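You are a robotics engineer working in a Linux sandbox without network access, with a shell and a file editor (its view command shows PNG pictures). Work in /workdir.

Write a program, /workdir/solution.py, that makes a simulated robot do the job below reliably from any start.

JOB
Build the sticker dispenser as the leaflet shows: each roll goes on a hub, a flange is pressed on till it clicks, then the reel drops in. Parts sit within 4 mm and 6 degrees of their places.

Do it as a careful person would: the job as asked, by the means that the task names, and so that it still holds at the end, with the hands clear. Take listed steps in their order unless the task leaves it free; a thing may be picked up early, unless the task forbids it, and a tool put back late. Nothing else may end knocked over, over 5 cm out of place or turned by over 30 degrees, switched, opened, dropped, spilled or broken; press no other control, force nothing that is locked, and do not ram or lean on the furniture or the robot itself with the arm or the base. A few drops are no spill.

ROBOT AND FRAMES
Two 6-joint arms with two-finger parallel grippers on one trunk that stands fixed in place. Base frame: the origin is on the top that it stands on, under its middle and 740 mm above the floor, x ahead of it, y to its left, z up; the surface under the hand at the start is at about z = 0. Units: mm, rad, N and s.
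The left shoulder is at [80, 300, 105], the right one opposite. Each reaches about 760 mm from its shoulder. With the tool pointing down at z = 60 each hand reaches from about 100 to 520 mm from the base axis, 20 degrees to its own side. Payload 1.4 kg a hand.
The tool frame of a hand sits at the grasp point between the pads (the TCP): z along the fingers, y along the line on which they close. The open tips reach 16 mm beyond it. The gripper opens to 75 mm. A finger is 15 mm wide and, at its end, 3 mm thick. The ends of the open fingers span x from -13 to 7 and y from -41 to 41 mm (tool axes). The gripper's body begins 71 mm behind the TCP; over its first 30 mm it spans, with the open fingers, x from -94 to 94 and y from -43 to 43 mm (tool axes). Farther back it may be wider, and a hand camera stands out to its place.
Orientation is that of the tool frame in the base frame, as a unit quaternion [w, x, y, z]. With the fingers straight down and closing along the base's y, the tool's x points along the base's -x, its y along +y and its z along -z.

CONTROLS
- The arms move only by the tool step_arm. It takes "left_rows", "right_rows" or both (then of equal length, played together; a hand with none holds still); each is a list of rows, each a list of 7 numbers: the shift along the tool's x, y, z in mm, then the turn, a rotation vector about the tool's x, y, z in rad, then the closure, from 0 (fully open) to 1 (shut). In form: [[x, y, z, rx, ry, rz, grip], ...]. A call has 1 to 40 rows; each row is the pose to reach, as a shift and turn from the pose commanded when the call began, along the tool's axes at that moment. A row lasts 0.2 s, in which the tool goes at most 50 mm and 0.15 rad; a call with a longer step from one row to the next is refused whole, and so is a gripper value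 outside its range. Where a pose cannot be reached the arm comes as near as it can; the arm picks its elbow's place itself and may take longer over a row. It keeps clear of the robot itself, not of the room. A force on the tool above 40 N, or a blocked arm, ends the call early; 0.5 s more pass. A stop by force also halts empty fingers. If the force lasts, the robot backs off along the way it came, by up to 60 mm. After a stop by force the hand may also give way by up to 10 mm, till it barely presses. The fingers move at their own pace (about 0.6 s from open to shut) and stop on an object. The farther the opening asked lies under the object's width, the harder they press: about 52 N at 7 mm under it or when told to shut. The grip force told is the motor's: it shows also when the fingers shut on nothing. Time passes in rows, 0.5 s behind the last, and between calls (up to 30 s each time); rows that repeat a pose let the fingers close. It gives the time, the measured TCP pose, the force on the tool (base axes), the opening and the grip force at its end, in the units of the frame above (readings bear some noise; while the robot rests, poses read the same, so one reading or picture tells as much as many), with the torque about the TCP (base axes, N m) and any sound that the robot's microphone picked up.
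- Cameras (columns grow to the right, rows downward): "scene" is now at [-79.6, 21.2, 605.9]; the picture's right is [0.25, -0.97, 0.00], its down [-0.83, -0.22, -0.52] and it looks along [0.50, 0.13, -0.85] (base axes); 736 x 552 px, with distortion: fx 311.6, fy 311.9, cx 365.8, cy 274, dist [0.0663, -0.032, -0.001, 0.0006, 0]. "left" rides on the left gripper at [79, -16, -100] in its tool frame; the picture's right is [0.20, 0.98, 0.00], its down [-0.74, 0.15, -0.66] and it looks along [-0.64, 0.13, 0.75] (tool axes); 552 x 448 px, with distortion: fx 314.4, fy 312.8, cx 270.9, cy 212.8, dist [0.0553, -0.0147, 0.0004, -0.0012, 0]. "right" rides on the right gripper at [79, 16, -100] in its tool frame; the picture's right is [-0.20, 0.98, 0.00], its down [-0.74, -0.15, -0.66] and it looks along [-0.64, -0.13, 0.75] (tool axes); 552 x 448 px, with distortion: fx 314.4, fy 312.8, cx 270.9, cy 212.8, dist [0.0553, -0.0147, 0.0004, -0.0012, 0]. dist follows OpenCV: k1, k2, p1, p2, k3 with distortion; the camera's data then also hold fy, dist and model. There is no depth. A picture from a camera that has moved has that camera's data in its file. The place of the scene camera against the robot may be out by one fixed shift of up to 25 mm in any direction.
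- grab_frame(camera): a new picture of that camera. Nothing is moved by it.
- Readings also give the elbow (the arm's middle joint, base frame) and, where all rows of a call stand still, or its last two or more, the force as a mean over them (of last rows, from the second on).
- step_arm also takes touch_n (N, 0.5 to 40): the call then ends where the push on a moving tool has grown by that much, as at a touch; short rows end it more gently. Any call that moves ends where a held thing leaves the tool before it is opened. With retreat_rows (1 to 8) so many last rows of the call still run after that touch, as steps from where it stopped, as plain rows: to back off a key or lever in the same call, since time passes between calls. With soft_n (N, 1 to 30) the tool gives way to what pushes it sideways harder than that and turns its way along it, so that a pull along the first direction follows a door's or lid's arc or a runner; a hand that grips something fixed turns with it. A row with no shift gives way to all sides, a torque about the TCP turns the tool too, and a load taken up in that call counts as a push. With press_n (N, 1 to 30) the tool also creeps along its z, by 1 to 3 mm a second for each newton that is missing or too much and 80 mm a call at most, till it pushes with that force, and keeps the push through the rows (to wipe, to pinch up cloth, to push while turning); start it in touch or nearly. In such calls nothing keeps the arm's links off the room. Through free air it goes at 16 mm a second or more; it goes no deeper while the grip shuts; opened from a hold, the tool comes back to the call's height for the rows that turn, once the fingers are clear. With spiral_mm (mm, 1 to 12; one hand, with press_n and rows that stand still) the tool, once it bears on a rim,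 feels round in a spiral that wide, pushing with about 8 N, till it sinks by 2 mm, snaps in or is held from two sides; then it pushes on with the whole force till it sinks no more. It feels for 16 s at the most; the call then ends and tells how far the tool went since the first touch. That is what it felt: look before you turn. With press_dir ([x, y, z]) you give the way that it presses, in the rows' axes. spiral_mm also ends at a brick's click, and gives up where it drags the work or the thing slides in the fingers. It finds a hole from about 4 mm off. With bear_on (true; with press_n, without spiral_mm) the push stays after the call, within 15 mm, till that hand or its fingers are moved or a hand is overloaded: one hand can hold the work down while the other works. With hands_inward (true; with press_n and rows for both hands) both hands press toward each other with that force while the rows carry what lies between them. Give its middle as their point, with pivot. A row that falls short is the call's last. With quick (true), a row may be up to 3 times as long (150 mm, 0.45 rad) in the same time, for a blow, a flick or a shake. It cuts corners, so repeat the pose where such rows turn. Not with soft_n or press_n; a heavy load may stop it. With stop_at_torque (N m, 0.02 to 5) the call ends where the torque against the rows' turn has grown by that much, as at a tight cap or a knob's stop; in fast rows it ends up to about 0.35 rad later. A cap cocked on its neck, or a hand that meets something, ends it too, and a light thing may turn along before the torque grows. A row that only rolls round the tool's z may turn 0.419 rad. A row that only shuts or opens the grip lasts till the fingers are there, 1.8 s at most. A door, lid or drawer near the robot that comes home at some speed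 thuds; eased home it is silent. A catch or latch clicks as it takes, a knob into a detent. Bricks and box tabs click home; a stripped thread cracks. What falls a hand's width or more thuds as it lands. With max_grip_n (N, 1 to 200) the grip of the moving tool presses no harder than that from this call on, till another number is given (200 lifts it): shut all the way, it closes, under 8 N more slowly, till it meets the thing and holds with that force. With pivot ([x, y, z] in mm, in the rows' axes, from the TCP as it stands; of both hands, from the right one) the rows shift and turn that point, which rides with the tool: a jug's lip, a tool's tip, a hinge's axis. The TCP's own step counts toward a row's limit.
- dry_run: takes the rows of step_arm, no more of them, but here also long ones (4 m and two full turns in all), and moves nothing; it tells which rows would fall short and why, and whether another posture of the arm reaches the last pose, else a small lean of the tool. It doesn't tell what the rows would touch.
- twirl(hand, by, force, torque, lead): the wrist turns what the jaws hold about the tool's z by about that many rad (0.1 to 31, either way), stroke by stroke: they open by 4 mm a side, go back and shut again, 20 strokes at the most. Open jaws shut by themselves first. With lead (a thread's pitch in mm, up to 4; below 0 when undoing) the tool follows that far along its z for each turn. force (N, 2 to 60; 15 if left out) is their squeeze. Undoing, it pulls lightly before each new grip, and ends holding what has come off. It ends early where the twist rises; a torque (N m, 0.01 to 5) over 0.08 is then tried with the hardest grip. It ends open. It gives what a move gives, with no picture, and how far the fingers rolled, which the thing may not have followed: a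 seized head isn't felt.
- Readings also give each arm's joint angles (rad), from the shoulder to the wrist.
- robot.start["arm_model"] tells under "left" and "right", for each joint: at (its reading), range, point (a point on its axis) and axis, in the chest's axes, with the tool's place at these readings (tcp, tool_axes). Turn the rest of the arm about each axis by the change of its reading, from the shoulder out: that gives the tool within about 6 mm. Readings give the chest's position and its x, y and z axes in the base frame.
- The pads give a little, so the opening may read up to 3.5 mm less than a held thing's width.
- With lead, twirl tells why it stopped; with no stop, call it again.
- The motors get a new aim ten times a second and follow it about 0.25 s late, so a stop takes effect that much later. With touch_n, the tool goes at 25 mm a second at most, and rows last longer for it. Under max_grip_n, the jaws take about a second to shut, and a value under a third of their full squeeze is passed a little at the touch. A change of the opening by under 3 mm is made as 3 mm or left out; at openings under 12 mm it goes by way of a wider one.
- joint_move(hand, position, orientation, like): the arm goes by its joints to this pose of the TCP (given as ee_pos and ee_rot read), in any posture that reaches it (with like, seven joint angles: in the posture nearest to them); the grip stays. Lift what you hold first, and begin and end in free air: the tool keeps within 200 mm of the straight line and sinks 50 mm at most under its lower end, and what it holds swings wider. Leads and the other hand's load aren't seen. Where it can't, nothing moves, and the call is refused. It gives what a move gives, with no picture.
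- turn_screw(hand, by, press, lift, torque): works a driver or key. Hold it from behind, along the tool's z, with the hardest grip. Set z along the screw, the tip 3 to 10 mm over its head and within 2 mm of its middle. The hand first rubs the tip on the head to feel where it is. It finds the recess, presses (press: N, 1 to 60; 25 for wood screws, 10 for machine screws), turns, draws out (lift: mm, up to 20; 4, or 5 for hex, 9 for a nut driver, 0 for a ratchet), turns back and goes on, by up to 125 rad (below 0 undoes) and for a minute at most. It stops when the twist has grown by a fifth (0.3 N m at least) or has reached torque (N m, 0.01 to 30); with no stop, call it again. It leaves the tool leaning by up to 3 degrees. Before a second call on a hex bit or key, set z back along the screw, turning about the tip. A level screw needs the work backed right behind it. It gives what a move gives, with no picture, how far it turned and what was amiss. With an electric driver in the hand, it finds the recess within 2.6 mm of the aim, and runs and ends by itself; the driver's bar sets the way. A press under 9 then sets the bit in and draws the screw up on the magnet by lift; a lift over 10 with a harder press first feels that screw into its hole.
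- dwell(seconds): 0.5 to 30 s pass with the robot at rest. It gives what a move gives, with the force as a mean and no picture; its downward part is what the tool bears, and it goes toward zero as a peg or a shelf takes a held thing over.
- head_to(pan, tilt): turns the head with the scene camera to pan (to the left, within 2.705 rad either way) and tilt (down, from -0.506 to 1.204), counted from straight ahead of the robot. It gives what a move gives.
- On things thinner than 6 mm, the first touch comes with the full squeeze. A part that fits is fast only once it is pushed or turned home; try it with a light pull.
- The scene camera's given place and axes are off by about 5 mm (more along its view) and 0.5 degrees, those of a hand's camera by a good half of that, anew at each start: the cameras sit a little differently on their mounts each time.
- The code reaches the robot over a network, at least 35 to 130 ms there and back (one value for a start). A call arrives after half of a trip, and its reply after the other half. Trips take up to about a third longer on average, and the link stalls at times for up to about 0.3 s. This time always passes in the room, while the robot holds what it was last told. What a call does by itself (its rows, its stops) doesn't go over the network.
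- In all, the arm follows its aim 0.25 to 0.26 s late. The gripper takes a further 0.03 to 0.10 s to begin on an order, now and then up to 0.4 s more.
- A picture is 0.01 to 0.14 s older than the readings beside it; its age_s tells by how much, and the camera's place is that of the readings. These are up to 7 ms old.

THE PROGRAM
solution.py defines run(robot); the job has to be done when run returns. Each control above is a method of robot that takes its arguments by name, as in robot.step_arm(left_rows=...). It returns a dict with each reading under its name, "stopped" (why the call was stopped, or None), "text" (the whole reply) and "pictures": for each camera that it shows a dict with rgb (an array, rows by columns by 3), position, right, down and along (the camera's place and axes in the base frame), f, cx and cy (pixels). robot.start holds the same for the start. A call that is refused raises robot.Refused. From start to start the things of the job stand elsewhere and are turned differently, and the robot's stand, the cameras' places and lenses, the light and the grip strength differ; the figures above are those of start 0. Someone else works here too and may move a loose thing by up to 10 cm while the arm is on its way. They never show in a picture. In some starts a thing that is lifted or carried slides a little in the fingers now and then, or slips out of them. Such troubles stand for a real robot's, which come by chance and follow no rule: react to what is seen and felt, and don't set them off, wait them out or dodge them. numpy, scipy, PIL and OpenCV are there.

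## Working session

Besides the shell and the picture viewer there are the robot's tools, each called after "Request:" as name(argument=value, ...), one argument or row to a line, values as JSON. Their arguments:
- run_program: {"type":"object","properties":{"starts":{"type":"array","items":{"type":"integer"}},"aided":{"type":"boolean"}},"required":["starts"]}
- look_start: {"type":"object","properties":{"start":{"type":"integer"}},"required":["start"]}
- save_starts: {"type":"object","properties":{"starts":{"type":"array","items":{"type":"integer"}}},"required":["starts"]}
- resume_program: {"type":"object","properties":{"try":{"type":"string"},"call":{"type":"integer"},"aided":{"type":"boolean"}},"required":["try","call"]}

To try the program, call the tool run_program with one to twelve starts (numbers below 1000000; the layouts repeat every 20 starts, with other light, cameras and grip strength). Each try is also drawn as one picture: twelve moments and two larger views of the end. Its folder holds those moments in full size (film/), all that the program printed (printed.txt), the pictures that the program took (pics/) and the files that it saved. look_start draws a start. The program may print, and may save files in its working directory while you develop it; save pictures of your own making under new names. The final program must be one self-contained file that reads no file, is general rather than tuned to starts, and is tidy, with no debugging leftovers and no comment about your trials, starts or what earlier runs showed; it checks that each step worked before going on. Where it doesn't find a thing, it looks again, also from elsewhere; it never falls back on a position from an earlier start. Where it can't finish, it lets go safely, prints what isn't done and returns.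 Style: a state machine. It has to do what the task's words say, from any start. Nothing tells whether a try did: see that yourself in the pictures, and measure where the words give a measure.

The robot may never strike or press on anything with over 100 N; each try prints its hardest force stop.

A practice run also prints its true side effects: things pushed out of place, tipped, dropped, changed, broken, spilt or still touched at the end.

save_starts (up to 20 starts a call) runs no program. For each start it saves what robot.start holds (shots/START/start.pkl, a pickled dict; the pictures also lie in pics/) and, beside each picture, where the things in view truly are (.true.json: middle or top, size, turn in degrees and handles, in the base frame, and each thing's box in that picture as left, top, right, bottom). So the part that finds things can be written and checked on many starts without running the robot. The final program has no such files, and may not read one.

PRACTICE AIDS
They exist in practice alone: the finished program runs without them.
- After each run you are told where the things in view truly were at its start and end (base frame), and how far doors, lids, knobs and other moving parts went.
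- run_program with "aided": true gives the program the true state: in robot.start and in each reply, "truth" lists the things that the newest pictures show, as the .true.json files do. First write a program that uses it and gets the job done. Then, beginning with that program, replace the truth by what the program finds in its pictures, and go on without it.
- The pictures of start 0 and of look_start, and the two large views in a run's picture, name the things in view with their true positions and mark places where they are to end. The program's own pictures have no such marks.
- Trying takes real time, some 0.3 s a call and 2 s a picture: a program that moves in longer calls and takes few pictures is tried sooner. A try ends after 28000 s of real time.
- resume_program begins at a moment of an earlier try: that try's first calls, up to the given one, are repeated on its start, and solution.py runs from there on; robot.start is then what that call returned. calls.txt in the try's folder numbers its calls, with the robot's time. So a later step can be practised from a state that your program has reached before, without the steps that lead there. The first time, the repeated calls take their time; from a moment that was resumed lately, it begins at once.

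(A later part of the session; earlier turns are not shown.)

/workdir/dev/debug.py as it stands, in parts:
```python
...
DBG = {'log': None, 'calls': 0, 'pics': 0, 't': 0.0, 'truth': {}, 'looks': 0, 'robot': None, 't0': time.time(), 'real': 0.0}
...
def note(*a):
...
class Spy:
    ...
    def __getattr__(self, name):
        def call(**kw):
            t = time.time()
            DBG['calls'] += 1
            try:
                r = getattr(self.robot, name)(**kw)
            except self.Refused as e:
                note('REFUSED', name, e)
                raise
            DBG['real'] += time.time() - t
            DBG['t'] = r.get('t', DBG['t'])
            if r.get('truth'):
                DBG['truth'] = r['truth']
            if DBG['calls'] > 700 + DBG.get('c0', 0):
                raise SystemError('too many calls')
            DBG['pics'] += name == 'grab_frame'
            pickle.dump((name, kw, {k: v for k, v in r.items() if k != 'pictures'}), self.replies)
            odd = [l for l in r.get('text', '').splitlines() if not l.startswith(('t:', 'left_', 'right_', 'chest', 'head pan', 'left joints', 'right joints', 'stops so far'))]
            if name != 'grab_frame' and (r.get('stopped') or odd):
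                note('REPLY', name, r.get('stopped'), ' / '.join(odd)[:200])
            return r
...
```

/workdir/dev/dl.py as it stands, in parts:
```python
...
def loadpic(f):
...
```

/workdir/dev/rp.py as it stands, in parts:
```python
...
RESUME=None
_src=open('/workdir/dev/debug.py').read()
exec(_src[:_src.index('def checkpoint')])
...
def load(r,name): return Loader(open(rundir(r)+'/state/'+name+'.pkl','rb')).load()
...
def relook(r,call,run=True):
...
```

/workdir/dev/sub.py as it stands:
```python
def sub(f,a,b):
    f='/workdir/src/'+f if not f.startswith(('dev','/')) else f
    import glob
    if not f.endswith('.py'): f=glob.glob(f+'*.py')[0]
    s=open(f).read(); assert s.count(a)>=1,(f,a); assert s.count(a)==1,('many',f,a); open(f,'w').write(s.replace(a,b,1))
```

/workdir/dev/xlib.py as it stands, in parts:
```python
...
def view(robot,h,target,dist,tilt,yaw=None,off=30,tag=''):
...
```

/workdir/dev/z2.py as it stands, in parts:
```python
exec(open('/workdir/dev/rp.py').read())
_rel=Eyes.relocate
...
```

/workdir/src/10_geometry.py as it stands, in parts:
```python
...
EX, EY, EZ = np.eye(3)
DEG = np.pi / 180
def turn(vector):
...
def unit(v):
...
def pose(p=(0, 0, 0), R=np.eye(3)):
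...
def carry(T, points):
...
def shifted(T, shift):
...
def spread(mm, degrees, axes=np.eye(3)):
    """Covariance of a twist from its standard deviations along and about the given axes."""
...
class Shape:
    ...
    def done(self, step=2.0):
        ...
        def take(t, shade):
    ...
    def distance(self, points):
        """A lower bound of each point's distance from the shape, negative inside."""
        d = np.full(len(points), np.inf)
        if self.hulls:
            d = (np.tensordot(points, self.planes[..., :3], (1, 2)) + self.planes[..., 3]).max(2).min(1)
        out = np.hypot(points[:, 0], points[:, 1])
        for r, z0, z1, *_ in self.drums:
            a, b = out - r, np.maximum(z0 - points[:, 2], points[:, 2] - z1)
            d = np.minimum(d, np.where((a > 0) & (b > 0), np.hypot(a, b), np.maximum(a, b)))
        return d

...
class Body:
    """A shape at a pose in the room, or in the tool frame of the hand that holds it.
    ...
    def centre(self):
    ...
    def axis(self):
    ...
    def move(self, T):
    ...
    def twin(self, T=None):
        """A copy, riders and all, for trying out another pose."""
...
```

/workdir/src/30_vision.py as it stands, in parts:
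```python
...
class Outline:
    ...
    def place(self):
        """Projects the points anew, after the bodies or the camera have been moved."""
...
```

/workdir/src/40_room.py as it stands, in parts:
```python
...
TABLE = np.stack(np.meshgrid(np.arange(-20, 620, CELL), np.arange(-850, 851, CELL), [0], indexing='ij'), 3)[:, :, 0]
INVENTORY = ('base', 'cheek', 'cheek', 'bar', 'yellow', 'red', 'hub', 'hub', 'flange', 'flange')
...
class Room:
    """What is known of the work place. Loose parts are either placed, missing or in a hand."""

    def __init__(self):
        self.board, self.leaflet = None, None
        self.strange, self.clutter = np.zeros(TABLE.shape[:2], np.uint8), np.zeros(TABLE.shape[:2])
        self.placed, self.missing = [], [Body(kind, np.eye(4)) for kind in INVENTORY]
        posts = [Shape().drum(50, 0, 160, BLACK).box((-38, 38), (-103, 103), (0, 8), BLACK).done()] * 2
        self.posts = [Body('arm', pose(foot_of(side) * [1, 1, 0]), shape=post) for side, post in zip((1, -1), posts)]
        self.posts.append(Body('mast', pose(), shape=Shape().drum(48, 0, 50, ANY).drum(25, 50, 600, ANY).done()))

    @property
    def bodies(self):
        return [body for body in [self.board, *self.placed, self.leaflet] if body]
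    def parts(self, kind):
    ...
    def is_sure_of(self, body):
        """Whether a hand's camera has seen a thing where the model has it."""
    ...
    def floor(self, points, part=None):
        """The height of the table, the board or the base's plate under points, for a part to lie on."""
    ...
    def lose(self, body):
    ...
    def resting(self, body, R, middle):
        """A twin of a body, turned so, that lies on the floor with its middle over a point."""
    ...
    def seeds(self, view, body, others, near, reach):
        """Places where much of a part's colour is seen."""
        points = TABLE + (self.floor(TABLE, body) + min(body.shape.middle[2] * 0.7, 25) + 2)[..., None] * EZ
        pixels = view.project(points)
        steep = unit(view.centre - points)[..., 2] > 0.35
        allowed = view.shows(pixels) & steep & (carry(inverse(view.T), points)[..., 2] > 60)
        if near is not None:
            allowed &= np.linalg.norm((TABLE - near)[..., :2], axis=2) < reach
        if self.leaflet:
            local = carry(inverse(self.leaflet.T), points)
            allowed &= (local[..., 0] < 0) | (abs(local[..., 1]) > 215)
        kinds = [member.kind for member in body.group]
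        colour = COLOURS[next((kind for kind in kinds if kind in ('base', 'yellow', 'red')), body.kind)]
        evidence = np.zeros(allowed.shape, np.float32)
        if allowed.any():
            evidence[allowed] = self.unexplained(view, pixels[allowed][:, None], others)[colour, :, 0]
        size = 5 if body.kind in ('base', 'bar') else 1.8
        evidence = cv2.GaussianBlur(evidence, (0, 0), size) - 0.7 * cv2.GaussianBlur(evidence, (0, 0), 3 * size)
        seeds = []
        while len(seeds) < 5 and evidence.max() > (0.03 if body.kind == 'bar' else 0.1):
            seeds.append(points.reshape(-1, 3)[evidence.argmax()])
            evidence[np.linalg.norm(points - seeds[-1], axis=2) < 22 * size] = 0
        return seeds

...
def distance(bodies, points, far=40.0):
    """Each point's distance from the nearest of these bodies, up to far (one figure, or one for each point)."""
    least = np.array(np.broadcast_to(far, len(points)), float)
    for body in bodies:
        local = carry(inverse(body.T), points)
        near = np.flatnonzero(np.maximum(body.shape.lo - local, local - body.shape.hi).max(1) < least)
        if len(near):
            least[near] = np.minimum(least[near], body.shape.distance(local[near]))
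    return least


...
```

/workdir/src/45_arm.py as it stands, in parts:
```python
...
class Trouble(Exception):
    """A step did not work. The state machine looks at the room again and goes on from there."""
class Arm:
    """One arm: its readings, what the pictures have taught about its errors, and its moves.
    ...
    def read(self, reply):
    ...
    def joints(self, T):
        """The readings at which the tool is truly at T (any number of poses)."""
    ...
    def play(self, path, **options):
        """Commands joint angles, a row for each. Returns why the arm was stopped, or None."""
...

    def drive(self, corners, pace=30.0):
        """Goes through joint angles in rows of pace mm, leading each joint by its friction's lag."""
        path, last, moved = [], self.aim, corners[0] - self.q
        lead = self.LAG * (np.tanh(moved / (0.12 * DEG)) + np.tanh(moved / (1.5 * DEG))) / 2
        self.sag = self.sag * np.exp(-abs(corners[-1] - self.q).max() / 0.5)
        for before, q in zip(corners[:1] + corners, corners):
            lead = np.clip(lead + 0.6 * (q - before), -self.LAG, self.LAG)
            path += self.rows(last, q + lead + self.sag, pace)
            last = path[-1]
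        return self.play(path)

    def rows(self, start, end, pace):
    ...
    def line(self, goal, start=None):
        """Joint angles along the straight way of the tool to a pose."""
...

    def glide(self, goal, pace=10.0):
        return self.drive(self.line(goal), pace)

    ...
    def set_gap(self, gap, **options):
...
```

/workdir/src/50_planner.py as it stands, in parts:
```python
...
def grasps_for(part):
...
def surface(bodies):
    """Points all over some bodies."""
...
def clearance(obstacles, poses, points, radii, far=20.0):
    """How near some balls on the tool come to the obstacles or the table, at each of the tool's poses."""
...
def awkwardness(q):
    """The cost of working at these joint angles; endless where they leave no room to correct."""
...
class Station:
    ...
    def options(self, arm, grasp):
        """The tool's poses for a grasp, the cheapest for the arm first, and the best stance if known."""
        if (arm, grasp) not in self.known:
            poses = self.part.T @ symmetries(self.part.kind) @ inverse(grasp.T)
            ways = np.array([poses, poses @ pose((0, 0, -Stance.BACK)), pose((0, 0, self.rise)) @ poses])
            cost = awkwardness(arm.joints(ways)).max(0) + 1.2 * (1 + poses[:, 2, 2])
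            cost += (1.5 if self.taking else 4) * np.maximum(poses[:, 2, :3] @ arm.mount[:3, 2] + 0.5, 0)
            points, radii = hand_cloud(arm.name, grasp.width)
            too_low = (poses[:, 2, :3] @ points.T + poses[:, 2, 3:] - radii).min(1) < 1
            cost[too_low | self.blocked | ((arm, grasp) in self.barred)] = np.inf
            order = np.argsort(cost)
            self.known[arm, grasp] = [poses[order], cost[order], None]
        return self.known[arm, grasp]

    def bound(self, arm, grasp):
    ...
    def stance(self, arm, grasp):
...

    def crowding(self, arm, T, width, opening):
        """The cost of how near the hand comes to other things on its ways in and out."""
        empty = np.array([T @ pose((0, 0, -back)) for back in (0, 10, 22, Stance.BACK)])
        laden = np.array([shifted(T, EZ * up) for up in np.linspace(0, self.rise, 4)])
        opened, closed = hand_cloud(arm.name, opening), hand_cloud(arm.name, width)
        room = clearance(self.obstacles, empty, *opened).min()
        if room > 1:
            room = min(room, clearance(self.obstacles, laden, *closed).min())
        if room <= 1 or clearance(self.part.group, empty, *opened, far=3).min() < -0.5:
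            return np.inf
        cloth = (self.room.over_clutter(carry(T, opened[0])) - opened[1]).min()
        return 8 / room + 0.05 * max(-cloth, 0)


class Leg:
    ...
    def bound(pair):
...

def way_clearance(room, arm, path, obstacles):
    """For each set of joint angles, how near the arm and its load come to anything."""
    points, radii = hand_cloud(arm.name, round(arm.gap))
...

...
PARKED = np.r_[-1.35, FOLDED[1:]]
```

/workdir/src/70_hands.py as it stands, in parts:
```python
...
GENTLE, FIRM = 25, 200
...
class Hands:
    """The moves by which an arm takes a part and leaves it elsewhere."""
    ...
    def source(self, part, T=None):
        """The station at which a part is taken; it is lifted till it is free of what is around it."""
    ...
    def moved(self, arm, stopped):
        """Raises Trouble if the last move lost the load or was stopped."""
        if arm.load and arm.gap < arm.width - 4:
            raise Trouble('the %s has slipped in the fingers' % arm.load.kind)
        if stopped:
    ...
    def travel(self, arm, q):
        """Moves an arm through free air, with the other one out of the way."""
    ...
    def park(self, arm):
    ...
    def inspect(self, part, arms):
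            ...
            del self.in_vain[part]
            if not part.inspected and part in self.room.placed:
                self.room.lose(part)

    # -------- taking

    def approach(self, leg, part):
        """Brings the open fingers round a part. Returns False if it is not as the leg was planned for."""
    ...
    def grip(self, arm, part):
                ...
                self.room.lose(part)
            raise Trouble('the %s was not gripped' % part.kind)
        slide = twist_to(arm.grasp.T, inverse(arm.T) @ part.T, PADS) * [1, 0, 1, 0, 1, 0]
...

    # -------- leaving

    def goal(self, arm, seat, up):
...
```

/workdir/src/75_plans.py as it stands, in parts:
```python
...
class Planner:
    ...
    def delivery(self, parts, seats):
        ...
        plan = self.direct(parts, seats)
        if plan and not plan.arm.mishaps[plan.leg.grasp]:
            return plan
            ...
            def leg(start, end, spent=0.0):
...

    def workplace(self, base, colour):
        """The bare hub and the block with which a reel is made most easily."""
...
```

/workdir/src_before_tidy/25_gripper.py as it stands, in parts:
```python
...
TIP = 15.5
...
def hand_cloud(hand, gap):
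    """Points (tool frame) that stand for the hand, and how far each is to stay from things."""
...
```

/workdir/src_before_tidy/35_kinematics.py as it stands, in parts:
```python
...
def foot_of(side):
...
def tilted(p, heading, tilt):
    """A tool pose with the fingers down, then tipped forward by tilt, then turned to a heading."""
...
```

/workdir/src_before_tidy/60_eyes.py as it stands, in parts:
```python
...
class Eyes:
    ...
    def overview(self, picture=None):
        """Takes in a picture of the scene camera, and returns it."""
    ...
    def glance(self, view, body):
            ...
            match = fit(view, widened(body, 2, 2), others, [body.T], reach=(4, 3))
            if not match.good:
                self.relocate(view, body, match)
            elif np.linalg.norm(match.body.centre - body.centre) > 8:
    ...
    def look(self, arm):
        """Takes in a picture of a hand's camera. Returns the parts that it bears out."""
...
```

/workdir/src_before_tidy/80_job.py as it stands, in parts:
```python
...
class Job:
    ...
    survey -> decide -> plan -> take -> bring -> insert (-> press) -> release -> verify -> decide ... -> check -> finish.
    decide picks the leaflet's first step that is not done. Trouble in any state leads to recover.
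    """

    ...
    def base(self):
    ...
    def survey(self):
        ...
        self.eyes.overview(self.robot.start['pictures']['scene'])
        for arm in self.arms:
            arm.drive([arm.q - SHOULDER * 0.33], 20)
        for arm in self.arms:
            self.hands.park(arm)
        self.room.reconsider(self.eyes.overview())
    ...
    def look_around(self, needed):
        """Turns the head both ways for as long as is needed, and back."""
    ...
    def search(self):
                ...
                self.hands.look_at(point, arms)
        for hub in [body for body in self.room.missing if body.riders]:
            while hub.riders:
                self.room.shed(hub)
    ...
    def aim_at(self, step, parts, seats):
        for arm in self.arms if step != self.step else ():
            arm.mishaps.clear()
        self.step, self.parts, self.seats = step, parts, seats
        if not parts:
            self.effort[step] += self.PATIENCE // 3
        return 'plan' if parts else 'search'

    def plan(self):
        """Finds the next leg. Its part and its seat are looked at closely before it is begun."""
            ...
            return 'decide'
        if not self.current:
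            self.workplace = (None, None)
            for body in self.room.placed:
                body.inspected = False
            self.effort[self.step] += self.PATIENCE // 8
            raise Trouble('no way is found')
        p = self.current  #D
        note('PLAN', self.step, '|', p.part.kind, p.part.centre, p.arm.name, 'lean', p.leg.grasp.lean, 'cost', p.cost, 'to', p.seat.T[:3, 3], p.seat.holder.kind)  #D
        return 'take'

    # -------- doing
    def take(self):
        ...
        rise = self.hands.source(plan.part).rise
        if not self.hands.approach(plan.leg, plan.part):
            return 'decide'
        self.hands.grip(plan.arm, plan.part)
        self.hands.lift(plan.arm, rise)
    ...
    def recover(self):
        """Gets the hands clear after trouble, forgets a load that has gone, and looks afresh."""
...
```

```bash
cd /workdir && sed -n 1,93p src/55_seats.py | sed -n '/^def rests/,$p'; sed -n '/^def route/,/^def hidden_share/p' src/50_planner.py; grep -n -A6 "^def tilted" src/*.py; sed -n '/^class Body/,$p' src/10_geometry.py; sed -n 1,33p src/45_arm.py
```

```text
def rests(room, part, attitude=None, up=0.0):
    """Where a part can be put down for a while: as it stays put, or else in a given attitude and so far up."""
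    ways = [(turn(EY * tilt * DEG), count, cost) for tilt, count, cost in RESTS[stage_of(part)]]
    seats = []
    for spot, (R, count, cost) in product(free_spots(room, part), ways if attitude is None else [(attitude, 8, 2)]):
        for heading in np.arange(count) * 2 * np.pi / count:
            T = shifted(room.resting(part, turn(EZ * heading) @ R, spot).T, EZ * up)
            seats.append(Seat(room.board, inverse(room.board.T) @ T, cost=cost + 0.1 * up))
    return seats
def route(room, arm, start, goal, obstacles):
    """Joint angles that lead from start to goal with room to spare, or None.

    The arm rises by its shoulder, swings over and comes down again; it may fold up on the way.
    """
    ends = way_clearance(room, arm, [start, goal], obstacles)
    tips = np.array([arm.pose_at(q)[:3, 3] for q in (start, goal)])
    checked = {}

    def spare(a, b):
        key = a.tobytes() + b.tobytes()
        if key not in checked:
            path = np.linspace(a, b, 3 + int(span(arm.side, a, b) / 14))
            away = np.linalg.norm(np.array([arm.pose_at(q)[:3, 3] for q in path])[:, None] - tips, axis=2)
            wanted = np.minimum(25, (ends - 2 + 0.25 * away).min(1))
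            barred = slack(path[1:]).min() < -0.03 or elbow_room(path[1:]).min() < -5
            checked[key] = (way_clearance(room, arm, path, obstacles) - wanted).min() - 99 * barred
        return checked[key]

    rises = sorted(product((0, 0.12, 0.25, 0.42, 0.65), repeat=2), key=sum)
    best = (-9, None)
    for folded, (a, b) in product((False, True), rises):
        corners = [start, start - SHOULDER * a, goal - SHOULDER * b, goal]
        if folded:
            corners[2:2] = [np.r_[q[0], FOLDED[1:4], q[4:]] for q in (start, goal)]
        corners = [start] + [q for last, q in zip(corners, corners[1:]) if abs(q - last).max() > 1e-6]
        least = 0.0
        for p, q in zip(corners, corners[1:]):
            least = min(least, spare(p, q)) if least > best[0] else least
        if least > best[0]:
            best = (least, corners[1:])
        if least == 0:
            break
    return best[1]


def hidden_share(eye, marks, bodies):
src/35_kinematics.py:68:def tilted(p, heading, tilt):
src/35_kinematics.py-69-    """A tool pose with the fingers down, then tipped forward by tilt, then turned to a heading."""
src/35_kinematics.py-70-    return pose(p, turn(EZ * heading) @ turn(-EY * tilt) @ DOWN)
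src/35_kinematics.py-71-
src/35_kinematics.py-72-
src/35_kinematics.py-73-def arm_balls(side, q):
src/35_kinematics.py-74-    """Centres and radii of a chain of balls that covers an arm."""
class Body:
    """A shape at a pose in the room, or in the tool frame of the hand that holds it.

    cov is the covariance of its pose. A level body stands flat, a snug one sits in a holder, and
    an inspected one has been seen from near by. Its riders are seated on it and move with it.
    score tells how well it matched the picture by which it was placed.
    """

    def __init__(self, kind, T, cov=None, shape=None):
        self.kind, self.shape, self.T, self.cov = kind, shape or SHAPES[kind], T, cov
        self.held = self.level = self.snug = self.inspected = False
        self.riders, self.score = [], 0.0

    @property
    def centre(self):
        return carry(self.T, self.shape.middle)

    @property
    def axis(self):
        return self.T[:3, 2]

    @property
    def group(self):
        return [self] + [body for rider in self.riders for body in rider.group]

    def move(self, T):
        change, self.T = T @ inverse(self.T), T
        for body in self.group[1:]:
            body.T = change @ body.T

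    def edges(self, eye):
        """The bar's shaft mirrors what is around it, so in a holder it is known by its collars alone."""
        return self.shape.edges(eye, 100 if self.snug else np.inf)

    def leeway(self, mm, degrees):
        """The covariance of a small move; a part that stands level stays so."""
        if self.held:
            return spread((mm, 0.1 * mm, mm), (0.15 * degrees, degrees, 0.15 * degrees))
        if self.level:
            return spread((mm, mm, 0.05 * mm), (0.05 * degrees, 0.05 * degrees, degrees))
        return spread(mm, degrees)

    def twin(self, T=None):
        """A copy, riders and all, for trying out another pose."""
        twin = Body(self.kind, self.T, self.cov, self.shape)
        twin.held, twin.level, twin.snug = self.held, self.level, self.snug
        twin.riders = [rider.twin() for rider in self.riders]
        if T is not None:
            twin.move(T)
        return twin

    def lowest(self):
        return min(body.T[2, 3] + body.shape.lowest(body.T[2, :3]) for body in self.group)


def members(bodies):
    return [member for body in bodies for member in body.group]
# ---------------------------------------------------------------- the arms

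class Trouble(Exception):
    """A step did not work. The state machine looks at the room again and goes on from there."""


class Arm:
    """One arm: its readings, what the pictures have taught about its errors, and its moves.

    error holds six joint offsets, a shift of the whole arm, a shift of the camera on the tool,
    and a twist that stands for play and flex and fades as the arm moves on.
    """

    FLEETING = np.r_[0.6, 0.6, 0.6, np.full(3, 0.2 * DEG)] ** 2
    LAG = np.array([0.25, 0.42, 0.45, 0.38, 0.25, 0.25]) * DEG
    STIFFNESS = np.array([80, 90, 90, 15, 12, 12]) * 1e3

    def __init__(self, robot, name):
        self.robot, self.name, self.side = robot, name, SIDE[name]
        self.error, self.cov, self.q, self.heard = np.zeros(18), np.zeros((18, 18)), None, set()
        self.read(robot.start)
        self.aim, self.anchored, self.sag, self.closure = self.q, False, np.zeros(6), 0.0
        self.load, self.grasp, self.width, self.mishaps = None, None, 0.0, Counter()
        self.given = inverse(skeleton(self.side, self.q)[1]) @ View(robot.start['pictures'][name]).T
        self.mount, self.mounts = self.given, []
        # The joints' offsets turn the hand by degrees, but in the middle of its range shift it little.
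        usual = joint_angles(self.side, tilted((390, 300 * self.side, 90), 0, 0))
        mix = np.eye(18)
        mix[6:9, :6] = -self.sensitivity(usual, np.eye(4))[:3, :6]
        sizes = np.r_[np.array([1, 1, 1.2, 2.6, 2.2, 2.8]) * DEG, 10, 10, 5, 3.5, 2, 4, np.sqrt(self.FLEETING)]
        self.cov = mix @ np.diag(sizes ** 2) @ mix.T

    def read(self, reply):
```

```bash
cd /workdir && python3 - <<'EOF'
exec(open('/workdir/dev/sub.py').read())
# A: blind spots
sub('45',"self.load, self.grasp, self.width, self.mishaps = None, None, 0.0, Counter()\n",
"self.load, self.grasp, self.width = None, None, 0.0\n        self.mishaps, self.blind_spots = Counter(), []\n")
sub('45','''    and a twist that stands for play and flex and fades as the arm moves on.
''','''    and a twist that stands for play and flex and fades as the arm moves on. mishaps counts against
    grasps that have gone wrong, blind_spots against camera places that did not show a part as expected.
''')
sub('50','''            points, radii = hand_cloud(arm.name, grasp.width)
            too_low''','''            for spot in arm.blind_spots if self.taking else ():
                cost += 2.5 * (np.linalg.norm((ways[1] @ arm.mount)[:, :3, 3] - spot, axis=1) < 70)
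            points, radii = hand_cloud(arm.name, grasp.width)
            too_low''')
sub('75',"if plan and not plan.arm.mishaps[plan.leg.grasp]:","if plan and not plan.arm.mishaps[plan.leg.grasp] and len(plan.arm.blind_spots) < 2:")
sub('80','''            arm.mishaps.clear()
''','''            arm.mishaps, arm.blind_spots = Counter(), []
''')
sub('80','''        if not self.hands.approach(plan.leg, plan.part):
''','''        if not self.hands.approach(plan.leg, plan.part):
            plan.arm.blind_spots.append(carry(plan.leg.take.hover, plan.arm.mount[:3, 3]))
''')
# B: edges alone
sub('30','''    @property
    def distinct(self):''','''    @property
    def sharp(self):
        """Whether the edges alone bear the body out, as they must where shade spoils its colours."""
        return self.seen > 0.5 and self.edges > 0.6

    @property
    def distinct(self):''')
sub('60','''        if not match.good:
            if now.seen > 0.5:''','''        if not (match.good or body.inspected and match.sharp):
            if now.seen > 0.5:''')
# C: search effort
sub('80','''        if not parts:
            self.effort[step] += self.PATIENCE // 3
''','')
sub('80','''        for arm in self.arms:
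            self.hands.park(arm)
        self.look_around(lambda: self.room.missing)
''','''        lacking = len(self.room.missing)
        for arm in self.arms:
            self.hands.park(arm)
        self.look_around(lambda: self.room.missing)
''')
sub('80','''        for hub in [body for body in self.room.missing if body.riders]:
''','''        if len(self.room.missing) >= lacking:
            self.effort[self.step] += self.PATIENCE // 4
        for hub in [body for body in self.room.missing if body.riders]:
''')
# D: mirages
sub('40','''    """What is known of the work place. Loose parts are either placed, missing or in a hand."""
''','''    """What is known of the work place. Loose parts are either placed, missing or in a hand.

    Mirages are things that look like a part from afar, but not from near by.
    """
''')
sub('40',"self.placed, self.missing = [], [Body(kind, np.eye(4)) for kind in INVENTORY]","self.placed, self.missing, self.mirages = [], [Body(kind, np.eye(4)) for kind in INVENTORY], []")
sub('40','''        """Places where much of a part's colour is seen."""''','''        """Places where much of a part's colour is seen; those near where it was last count for more."""''')
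sub('40','''        if near is not None:
            allowed &=''','''        mirages = [mirage for mirage in self.mirages if mirage.kind == body.kind and not view.load]
        allowed &= distance(self.posts + mirages, points.reshape(-1, 3)).reshape(allowed.shape) > 25
        if near is not None:
            allowed &=''')
sub('40','''        seeds = []
        while len(seeds) < 5''','''        if body.cov is not None:
            evidence *= 1 + 2 * np.exp(-((TABLE - body.centre)[..., :2] ** 2).sum(2) / 200 ** 2)
        seeds = []
        while len(seeds) < 5''')
sub('70','''            if not part.inspected and part in self.room.placed:
                self.room.lose(part)
''','''            if not part.inspected and part in self.room.placed:
                self.room.mirages.append(part.twin())
                self.room.lose(part)
''')
sub('70',"raise Trouble('the %s has slipped in the fingers' % arm.load.kind)","raise Trouble('the load has slipped in the fingers')")
sub('70',"raise Trouble('the %s was not gripped' % part.kind)","raise Trouble('the part was not gripped')")
# E: nudging
sub('45','''    def drive(self, corners, pace=30.0):''','''    def drive(self, corners, pace=30.0, **options):''')
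sub('45','''        return self.play(path)
''','''        return self.play(path, **options)
''')
sub('45','''    def glide(self, goal, pace=10.0):
        return self.drive(self.line(goal), pace)''','''    def glide(self, goal, pace=10.0, **options):
        return self.drive(self.line(goal), pace, **options)''')
sub('50','''    def crowding(self, arm, T, width, opening):''','''    def least_cost(self, arms, limit=np.inf):
        """The cost of the best stance of any hand, or the limit if there is none under it."""
        for pair in sorted(product(arms, grasps_for(self.part)), key=lambda pair: self.bound(*pair)):
            if pair[1].cost + self.bound(*pair) < limit:
                limit = min(limit, pair[1].cost + self.stance(*pair).cost)
        return limit

    def crowding(self, arm, T, width, opening):''')
sub('50','''def way_clearance(room, arm, path, obstacles):''','''class Nudge:
    """The shut fingers come down at start, a little behind a part, and slide it along by a level shift."""

    RUN_UP, RISE = 7.0, 40.0

    def __init__(self, arm, part, start, shift, cost):
        self.arm, self.part, self.start, self.shift, self.cost = arm, part, start, shift, cost


def nudges(room, arm, part, shift, obstacles):
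    """The ways in which an arm can slide a part by a shift."""
    way, (points, radii) = unit(shift), hand_cloud(arm.name, 0)
    tips, heading = points[:, 2] > -20, np.arctan2(*(part.centre - foot_of(arm.side))[1::-1])
    spot = np.r_[part.centre[:2], room.floor(part.centre, part) + 5]
    for tilt, roll in product((-15, 0, 20, 40), range(-90, 91, 30)):
        T = tilted(spot, heading, tilt * DEG) @ pose(-TIP * EZ, turn(EZ * roll * DEG))
        run = np.array([shifted(T, -way * back) for back in np.arange(part.shape.radius + 30, 0, -2)])
        touch = run[(clearance(part.group, run, points[tips], radii[tips], far=3) < 0).argmax()]
        start, end = shifted(touch, -way * Nudge.RUN_UP), shifted(touch, shift)
        down, up = (np.linspace(T, shifted(T, EZ * Nudge.RISE), 5) for T in (start, end))
        cost = awkwardness(arm.joints(np.array([down[-1], start, end, up[-1]]))).max()
        if cost < np.inf and 2 < clearance(part.group, down, points, radii).min() < Nudge.RUN_UP + 1:
            spare = clearance(obstacles, np.vstack([down, np.linspace(start, end, 20), up]), points, radii).min()
            if spare > 1.5:
                yield Nudge(arm, part, start, shift, cost + 8 / spare)


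def way_clearance(room, arm, path, obstacles):''')
sub('75','''    def workplace(self, base, colour):''','''    def slides(self, part, obstacles):
        """Free shifts of a part, along its axis or in eight directions from the base's, the shortest first."""
        points = surface([part])
        least = np.minimum(distance(obstacles, points, 3), 0) - 1.5
        ways = [turn(EZ * k * np.pi / 4) @ base.T[:3, 0] for base in self.room.parts('base') for k in range(8)]
        ways += [unit(part.axis * [s, s, 0]) for s in (1, -1) if abs(part.axis[2]) < 0.5]
        for length in range(5, 121, 5):
            ways = [way for way in ways if (distance(obstacles, points + way * length, 3) > least).all()]
            yield from (way * length for way in ways if length in (25, 45, 70, 95, 120))

    def nudge(self, parts):
        """The cheapest push that slides one of the parts to where it is clearly easier to take, or None."""
        best = None
        for part in [part for part in parts if not part.snug]:
            obstacles = self.hands.obstacles(part) + self.room.posts
            wanted = self.source(part).least_cost(self.arms, 30) - 3
            for shift in self.slides(part, obstacles):
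                effort = np.linalg.norm(shift) / 30
                limit = min(wanted, best.cost - effort - 2) if best else wanted
                there = self.room.resting(part, part.T[:3, :3], part.centre + shift)
                taking = self.hands.source(part, there.T).least_cost(self.arms, limit)
                for arm in self.arms if taking < limit else ():
                    for nudge in nudges(self.room, arm, part, shift, obstacles):
                        nudge.cost += taking + effort
                        best = nudge if not best or nudge.cost < best.cost else best
        return best

    def workplace(self, base, colour):''')
sub('70','''    # -------- leaving
''','''    def slide(self, nudge):
        """Pushes a part along with the shut fingers, unless it is no longer where the push was planned for."""
        arm, part, planned, way = nudge.arm, nudge.part, nudge.part.centre, unit(nudge.shift)
        arm.set_gap(0, max_grip_n=GENTLE)
        self.travel(arm, arm.joints(shifted(nudge.start, EZ * Nudge.RISE)))
        self.eyes.look(arm)
        if self.room.is_sure_of(part) and np.linalg.norm(part.centre - planned) < 4:
            part.inspected = False
            self.moved(arm, arm.glide(shifted(nudge.start, EZ * 5), 6) or arm.glide(nudge.start, 2))
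            arm.glide(shifted(nudge.start, nudge.shift + way * Nudge.RUN_UP), 5, touch_n=20)
            gone = max((arm.T - nudge.start)[:3, 3] @ way - Nudge.RUN_UP, 0)
            part.move(self.room.resting(part, part.T[:3, :3], part.centre + way * gone).T)
            part.level, part.cov = False, spread(5, 5)
            self.moved(arm, arm.glide(shifted(arm.T, EZ * Nudge.RISE - way * 4), 6))
        self.park(arm)

    # -------- leaving
''')
sub('80','''        if not self.current:
            self.workplace = (None, None)
            for body in self.room.placed:
                body.inspected = False
            self.effort[self.step] += self.PATIENCE // 8
            raise Trouble('no way is found')
        return 'take'

    # -------- doing
''','''        return 'take' if self.current else 'nudge'

    # -------- doing

    def nudge(self):
        """Slides a part that cannot be taken where it lies; if that is not possible either, doubts all parts."""
        self.effort[self.step] += self.PATIENCE // 8
        nudge = self.planner.nudge(self.parts)
        if nudge:
            note('NUDGE', nudge.arm.name, nudge.part.kind, nudge.part.centre, nudge.shift, nudge.cost)  #D
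            self.hands.slide(nudge)
            return 'decide'
        self.workplace = (None, None)
        for body in self.room.placed:
            body.inspected = False
        raise Trouble('no way is found')
''')
sub('80','''    decide picks the leaflet's first step that is not done. Trouble in any state leads to recover.
''','''    decide picks the leaflet's first step that is not done. A missing part leads to search, one that
    cannot be taken to nudge, and trouble in any state to recover.
''')
for f in ('dev/debug.py','dev/rp.py'):
    open(f,'a').write("Room.mirages = []\nArm.blind_spots = []\n")
EOF
cat > dev/z3.py <<'EOF'
exec(open('/workdir/dev/rp.py').read())
for c in (277,289,301): print([b.kind for b in relook('048_start917734',c)[3]])
job=load('048_start917734','job_decide0252'); room=job.room
bar=room.parts('bar')[0]; base=job.base
for b in list(room.placed):
    if b.kind in('red','hub','flange'): room.placed.remove(b)
DBG['robot'].pic=loadpic('/workdir/runs/047_start917734/pics/451_scene.png'); room.lose(bar)
job.arms[0].q=PARKED; job.arms[1].q=PARKED
v=job.eyes.overview(); print(bar.centre, bar in room.placed)
bar.snug=False
for dx in (68,70,74):
    bar.move(pose((base.centre[0]-dx,base.centre[1],17),turn(EX*np.pi/2))); t=time.time()
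    p=job.planner.nudge([bar])
    print(dx,p and (p.arm.name,p.cost,p.shift,p.start[:3,3],p.start[:3,2].round(2),p.start[:3,1].round(2)),'%.1fs'%(time.time()-t))
EOF
cat dev/dl.py; python3 dev/z3.py
```

```text
import glob,json,pickle,sys,os,time
for f in sorted(glob.glob('/workdir/src/[0-9]*.py')): exec(compile(open(f).read(),f,'exec'))
def loadpic(f):
    j=json.load(open(f[:-4]+'.json')); j['rgb']=cv2.imread(f)[...,::-1].copy(); return j
def draw(view,outline=None,s=2,gain=1.3,rot=None,extra=None):
    im=cv2.convertScaleAbs(cv2.resize(view.rgb[...,::-1],None,fx=s,fy=s,interpolation=cv2.INTER_CUBIC),alpha=gain)
    for o in ([outline] if not isinstance(outline,list) else outline):
        if o is None or not len(o): continue
        for p,g in zip(o.at,o.support()):
            cv2.circle(im,tuple(((p+0.5)*s*16-8).astype(int)),18,(0,255,0) if g>0.45 else (255,0,255),-1,cv2.LINE_AA,4)
    if view.size[0]<600 and rot is not False: im=im[::-1,::-1].copy()
    if extra: cv2.putText(im,extra,(5,18),0,0.55,(0,255,255),2)
    return im
def grid(ims,cols,out):
    h=max(i.shape[0] for i in ims); w=max(i.shape[1] for i in ims)
    W=np.zeros((h*((len(ims)+cols-1)//cols),w*cols,3),np.uint8)
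    for k,im in enumerate(ims): W[(k//cols)*h:(k//cols)*h+im.shape[0],(k%cols)*w:(k%cols)*w+im.shape[1]]=im
    cv2.imwrite(out,W)
np.set_printoptions(precision=2,suppress=True,linewidth=200)
def plot(series,lo,hi,w=800,h=170,title=''):
    im=np.full((h,w,3),255,np.uint8); cols=[(255,0,0),(0,0,255),(0,150,0),(0,0,0),(200,0,200)]
    Y=lambda y:(h-1-(np.asarray(y)-lo)/(hi-lo)*(h-1))
    st=10**np.floor(np.log10((hi-lo)/2.01))
    for g in np.arange(np.ceil(lo/st)*st,hi,st): cv2.line(im,(0,int(Y(g))),(w,int(Y(g))),(210,210,210) if abs(g)>1e-9 else (120,120,120))
    for y,c in zip(series,cols):
        p=np.c_[np.linspace(2,w-3,len(y)),Y(y)].astype(np.int32); cv2.polylines(im,[p],False,c,1,cv2.LINE_AA)
    cv2.putText(im,title+' grid %g'%st,(3,12),0,.45,(0,0,0)); cv2.rectangle(im,(0,0),(w-1,h-1),(0,0,0)); return im
['base', 'red']
['base', 'red']
['base', 'bar', 'red']Traceback (most recent call last):
  File "<stdin>", line 169, in <module>
  File "<string>", line 5, in sub
AssertionError: ('/workdir/src/80_job.py', "        if not self.current:\n            self.workplace = (None, None)\n            for body in self.room.placed:\n                body.inspected = False\n            self.effort[self.step] += self.PATIENCE // 8\n            raise Trouble('no way is found')\n        return 'take'\n\n    # -------- doing\n")
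Traceback (most recent call last):
  File "/workdir/dev/z3.py", line 9, in <module>
    v=job.eyes.overview(); print(bar.centre, bar in room.placed)
  File "/workdir/src/60_eyes.py", line 44, in overview
    room.take_stock(view)
    ~~~~~~~~~~~~~~~^^^^^^
  File "/workdir/src/40_room.py", line 289, in take_stock
    match = self.in_holder(view, body) or self.search(view, body)
                                          ~~~~~~~~~~~^^^^^^^^^^^^
  File "/workdir/src/40_room.py", line 137, in search
    for seed in self.seeds(view, body, others, near, reach):
                ~~~~~~~~~~^^^^^^^^^^^^^^^^^^^^^^^^^^^^^^^^^
  File "/workdir/src/40_room.py", line 165, in seeds
    mirages = [mirage for mirage in self.mirages if mirage.kind == body.kind and not view.load]
                                    ^^^^^^^^^^^^
AttributeError: 'Room' object has no attribute 'mirages'
```

```bash
cd /workdir && sed -n '/def plan(self)/,/def take/p' src/80_job.py
```

```text
    def plan(self):
        """Finds the next leg. Its part and its seat are looked at closely before it is begun."""
        self.current = self.planner.next_leg(self.parts, self.seats)
        involved = [self.current.part] if self.current else self.parts
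        involved += [seat.holder for seat in self.seats if seat.holder is not self.room.board]
        unsure = [body for body in involved if not body.inspected]
        if unsure:
            self.hands.inspect(unsure[0], self.arms if not self.current or unsure[0] is not self.current.part
                               or unsure[0] in self.hands.in_vain else [self.current.arm])
            return 'decide'
        if not self.current:
            self.workplace = (None, None)
            for body in self.room.placed:
                body.inspected = False
            self.effort[self.step] += self.PATIENCE // 8
            raise Trouble('no way is found')
        p = self.current  #D
        note('PLAN', self.step, '|', p.part.kind, p.part.centre, p.arm.name, 'lean', p.leg.grasp.lean, 'cost', p.cost, 'to', p.seat.T[:3, 3], p.seat.holder.kind)  #D
        return 'take'

    # -------- doing

    def take(self):
```

```bash
cd /workdir && python3 - <<'EOF'
exec(open('/workdir/dev/sub.py').read())
sub('80','''        involved = [self.current.part] if self.current else self.parts
''','''        involved = [self.current.part] if self.current else list(self.parts)
''')
sub('80','''        if not self.current:
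            self.workplace = (None, None)
            for body in self.room.placed:
                body.inspected = False
            self.effort[self.step] += self.PATIENCE // 8
            raise Trouble('no way is found')
''','''        if not self.current:
            return 'nudge'
''')
sub('80','''    # -------- doing
''','''    # -------- doing

    def nudge(self):
        """Slides a part that cannot be taken where it lies; if that is not possible either, doubts all parts."""
        self.effort[self.step] += self.PATIENCE // 8
        nudge = self.planner.nudge(self.parts)
        if nudge:
            note('NUDGE', nudge.arm.name, nudge.part.kind, nudge.part.centre, nudge.shift, nudge.cost)  #D
            self.hands.slide(nudge)
            return 'decide'
        self.workplace = (None, None)
        for body in self.room.placed:
            body.inspected = False
        raise Trouble('no way is found')
''')
sub('80','''    decide picks the leaflet's first step that is not done. Trouble in any state leads to recover.
''','''    decide picks the leaflet's first step that is not done. A missing part leads to search, one that
    cannot be taken to nudge, and trouble in any state to recover.
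''')
for f in ('dev/debug.py','dev/rp.py'):
    open(f,'a').write("Room.mirages = []\nArm.blind_spots = []\n")
EOF
python3 dev/z3.py
```

```text
['base', 'red']
['base', 'red']
['base', 'bar', 'red']
[286.6 127.4  16.5] True
68 ('left', np.float64(12.683965958323016), array([   1. , -120. ,   -0.1]), array([280.8, 247. ,  28.6]), array([ 0.3, -0.2, -0.9]), array([ 0.9, -0.1,  0.3])) 43.1s
70 ('left', np.float64(12.680722672151271), array([   0., -120.,    0.]), array([279.8, 247. ,  28.6]), array([ 0.3, -0.2, -0.9]), array([ 0.9, -0.1,  0.3])) 47.4s
74 ('left', np.float64(12.68139079411679), array([   0., -120.,    0.]), array([275.9, 247. ,  28.6]), array([ 0.3, -0.2, -0.9]), array([ 0.9, -0.1,  0.3])) 51.2s
```

```bash
cd /workdir && cat >> dev/z3.py <<'EOF'
EOF
sed -i 's/for dx in (68,70,74):/import cProfile,pstats\nfor dx in (70,):/; s/    p=job.planner.nudge(\[bar\])/    pr=cProfile.Profile(); p=pr.runcall(job.planner.nudge,[bar]); pstats.Stats(pr).sort_stats("cumtime").print_stats(12)/' dev/z3.py && python3 dev/z3.py | cut -c1-130 | grep -v "^$" | tail -16
```

```text
   Ordered by: cumulative time
   List reduced from 238 to 12 due to restriction <12>
   ncalls  tottime  percall  cumtime  percall filename:lineno(function)
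        1    0.004    0.004   50.361   50.361 /workdir/src/75_plans.py:133(nudge)
    15732    0.222    0.000   46.353    0.003 /workdir/src/50_planner.py:77(clearance)
    15903    4.983    0.000   45.379    0.003 /workdir/src/40_room.py:296(distance)
       24    0.011    0.000   40.070    1.670 /workdir/src/50_planner.py:153(least_cost)
     1189    0.093    0.000   38.551    0.032 /workdir/src/50_planner.py:134(stance)
    13989    0.407    0.000   38.446    0.003 /workdir/src/50_planner.py:160(crowding)
   313692   30.266    0.000   30.266    0.000 {method 'reduce' of 'numpy.ufunc' objects}
   203372    0.106    0.000   29.031    0.000 {method 'max' of 'numpy.ndarray' objects}
    56527    2.959    0.000   22.596    0.000 /workdir/src/10_geometry.py:181(distance)
      110    0.112    0.001   10.192    0.093 /workdir/src/50_planner.py:206(nudges)
   159187    2.975    0.000    3.008    0.000 /workdir/src/10_geometry.py:34(carry)
70 ('left', np.float64(12.680722672151271), array([   0., -120.,    0.]), array([279.8, 247. ,  28.6]), array([ 0.3, -0.2, -0.9]),
```

```bash
cd /workdir && python3 - <<'EOF'
exec(open('/workdir/dev/sub.py').read())
s=open('src/75_plans.py').read()
a=s.index('    def nudge(self, parts):'); b=s.index('    def workplace(')
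s=s[:a]+'''    def nudge(self, parts):
        """The shortest push that slides one of the parts to where it is clearly easier to take, or None."""
        for part in [part for part in parts if not part.snug]:
            obstacles = self.hands.obstacles(part) + self.room.posts
            wanted = self.source(part).least_cost(self.arms, 15) - 3
            for shift in self.slides(part, obstacles):
                options = [nudge for arm in self.arms for nudge in nudges(self.room, arm, part, shift, obstacles)]
                there = self.room.resting(part, part.T[:3, :3], part.centre + shift)
                if options and self.hands.source(part, there.T).least_cost(self.arms, wanted) < wanted:
                    return min(options, key=lambda nudge: nudge.cost)
        return None

'''+s[b:]
open('src/75_plans.py','w').write(s)
EOF
sed -i 's/pr=cProfile.Profile(); p=pr.runcall(job.planner.nudge,\[bar\]); pstats.*/p=job.planner.nudge([bar])/' dev/z3.py; python3 dev/z3.py | tail -1
cat > dev/h_drop.py <<'EOF'
# test hook: lets the load fall now and then while it is lifted or carried
rng=np.random.default_rng(int(abs(job.arms[0].q).sum()*1e6+job.robot.start['pictures']['scene']['rgb'].sum()))
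_grip,_drive=Hands.grip,Arm.drive
def grip(self,arm,part):
    _grip(self,arm,part)
    first=not DBG.setdefault('dropped',Counter())[job.step]
    arm.fate=rng.choice([0,1,1,1,1]) if rng.random()<(0.3 if first else 0.1) else None
Hands.grip=grip
def drive(self,corners,pace=30.0,**options):
    fate=getattr(self,'fate',None)
    if self.load and fate is not None and (fate==0 or pace>20):
        self.fate=None; DBG['dropped'][job.step]+=1
        play=self.play; f=rng.uniform(0.5,1) if fate==0 else rng.uniform(0.1,0.9)
        def cut(path,**o):
            del self.play
            self.play(path[:1+int(f*len(path))]); note('DROP',job.step,self.load.kind,(self.T@self.load.T)[:3,3])
            self.set_gap(self.gap+8); self.set_gap(0); self.aim,self.anchored=self.q,False
            return 'dropped'
        self.play=cut
    return _drive(self,corners,pace,**options)
Arm.drive=drive
EOF
sed -i 's/> 700 + DBG/> 1100 + DBG/' dev/debug.py; python3 dev/build.py - dev/h_drop.py; cat dev/ok.py
```

```text
70 ('left', np.float64(2.442067653086995), array([  0.8, -95. ,  -0.1]), array([278.8, 247. ,  28.6]), array([ 0.3, -0.2, -0.9]), array([ 0.9, -0.1,  0.3])) 40.5s
2802 lines
"""ok.py RUNPREFIX: judges the true end state from the last truth, and lists troubles"""
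import sys
exec(open('/workdir/dev/rp.py').read())
for r in sorted(glob.glob('/workdir/runs/%s*'%sys.argv[1])):
    t=open(r+'/notes.txt').read().splitlines()
    print(r[14:],'entered>0:',sum(' entered ' in l and ' entered 0' not in l for l in t),'plans',sum('PLAN' in l for l in t),'grips',sum('] gap' in l for l in t),
      'LOST',sum('LOST' in l for l in t),'search',sum('== search' in l for l in t),'snap',[l.split()[3] for l in t if 'press' in l and ']' in l and l.split()[2]=='press' and any(k.startswith(l.split()[0]) and 'snap' in k for k in t)],[l.split()[0][1:]+' '+l.split('TROUBLE')[1][:40] for l in t if 'TROUBLE' in l], [l[:12]+l.split('heard')[1][:20] for l in t if 'heard' in l and 'snap' not in l])
```

```bash
cd /workdir && python3 - <<'EOF'
exec(open('/workdir/dev/sub.py').read())
sub('10',"d = (np.tensordot(points, self.planes[..., :3], (1, 2)) + self.planes[..., 3]).max(2).min(1)",
"d = (np.tensordot(self.planes[..., :3], points, (2, 1)) + self.planes[..., 3:]).max(1).min(0)")
sub('40',"near = np.flatnonzero(np.maximum(body.shape.lo - local, local - body.shape.hi).max(1) < least)",
"x, y, z = np.maximum(body.shape.lo - local, local - body.shape.hi).T\n        near = np.flatnonzero((x < least) & (y < least) & (z < least))")
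EOF
python3 dev/z3.py | tail -1; python3 dev/build.py - dev/h_drop.py
```

```text
70 ('left', np.float64(2.442067653086995), array([  0.8, -95. ,  -0.1]), array([278.8, 247. ,  28.6]), array([ 0.3, -0.2, -0.9]), array([ 0.9, -0.1,  0.3])) 14.9s
2803 lines
```

```bash
cd /workdir && ls && wc -l src/* solution.py && cat dev/h_drop.py && cat dev/build.py
```

```text
dev
final_v1.py
pics
runs
shots
solution.py
src
src_before_tidy
start0
truth.txt
    12 src/00_head.py
   255 src/10_geometry.py
    65 src/20_parts.py
    58 src/25_gripper.py
   350 src/30_vision.py
    77 src/35_kinematics.py
   317 src/40_room.py
   206 src/45_arm.py
   327 src/50_planner.py
    93 src/55_seats.py
   139 src/60_eyes.py
   268 src/70_hands.py
   168 src/75_plans.py
   302 src/80_job.py
  2803 solution.py
  5440 total
# test hook: lets the load fall now and then while it is lifted or carried
rng=np.random.default_rng(int(abs(job.arms[0].q).sum()*1e6+job.robot.start['pictures']['scene']['rgb'].sum()))
_grip,_drive=Hands.grip,Arm.drive
def grip(self,arm,part):
    _grip(self,arm,part)
    first=not DBG.setdefault('dropped',Counter())[job.step]
    arm.fate=rng.choice([0,1,1,1,1]) if rng.random()<(0.3 if first else 0.1) else None
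Hands.grip=grip
def drive(self,corners,pace=30.0,**options):
    fate=getattr(self,'fate',None)
    if self.load and fate is not None and (fate==0 or pace>20):
        self.fate=None; DBG['dropped'][job.step]+=1
        play=self.play; f=rng.uniform(0.5,1) if fate==0 else rng.uniform(0.1,0.9)
        def cut(path,**o):
            del self.play
            self.play(path[:1+int(f*len(path))]); note('DROP',job.step,self.load.kind,(self.T@self.load.T)[:3,3])
            self.set_gap(self.gap+8); self.set_gap(0); self.aim,self.anchored=self.q,False
            return 'dropped'
        self.play=cut
    return _drive(self,corners,pace,**options)
Arm.drive=drive
"""build.py [final | RESUME.pkl]: concatenates src/ into solution.py"""
import glob,sys,re,os
final=sys.argv[1:]==['final']
parts=[open(f).read().rstrip('\n') for f in sorted(glob.glob('/workdir/src/[0-9]*.py'))]
s=parts[0]+'\n\n'+'\n\n\n'.join(parts[1:])+'\n'
if final: s=''.join(l for l in s.splitlines(True) if not l.rstrip().endswith('#D'))
else: s+='HOOK = %r\n'%(open(sys.argv[2]).read() if sys.argv[2:] else '')+'RESUME = %r\n'%(os.path.abspath(sys.argv[1]) if sys.argv[1:] and sys.argv[1]!='-' else None)+open('/workdir/dev/debug.py').read()
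open('/workdir/solution.py','w').write(s); compile(s,'solution.py','exec'); print(len(s.splitlines()),'lines')
```

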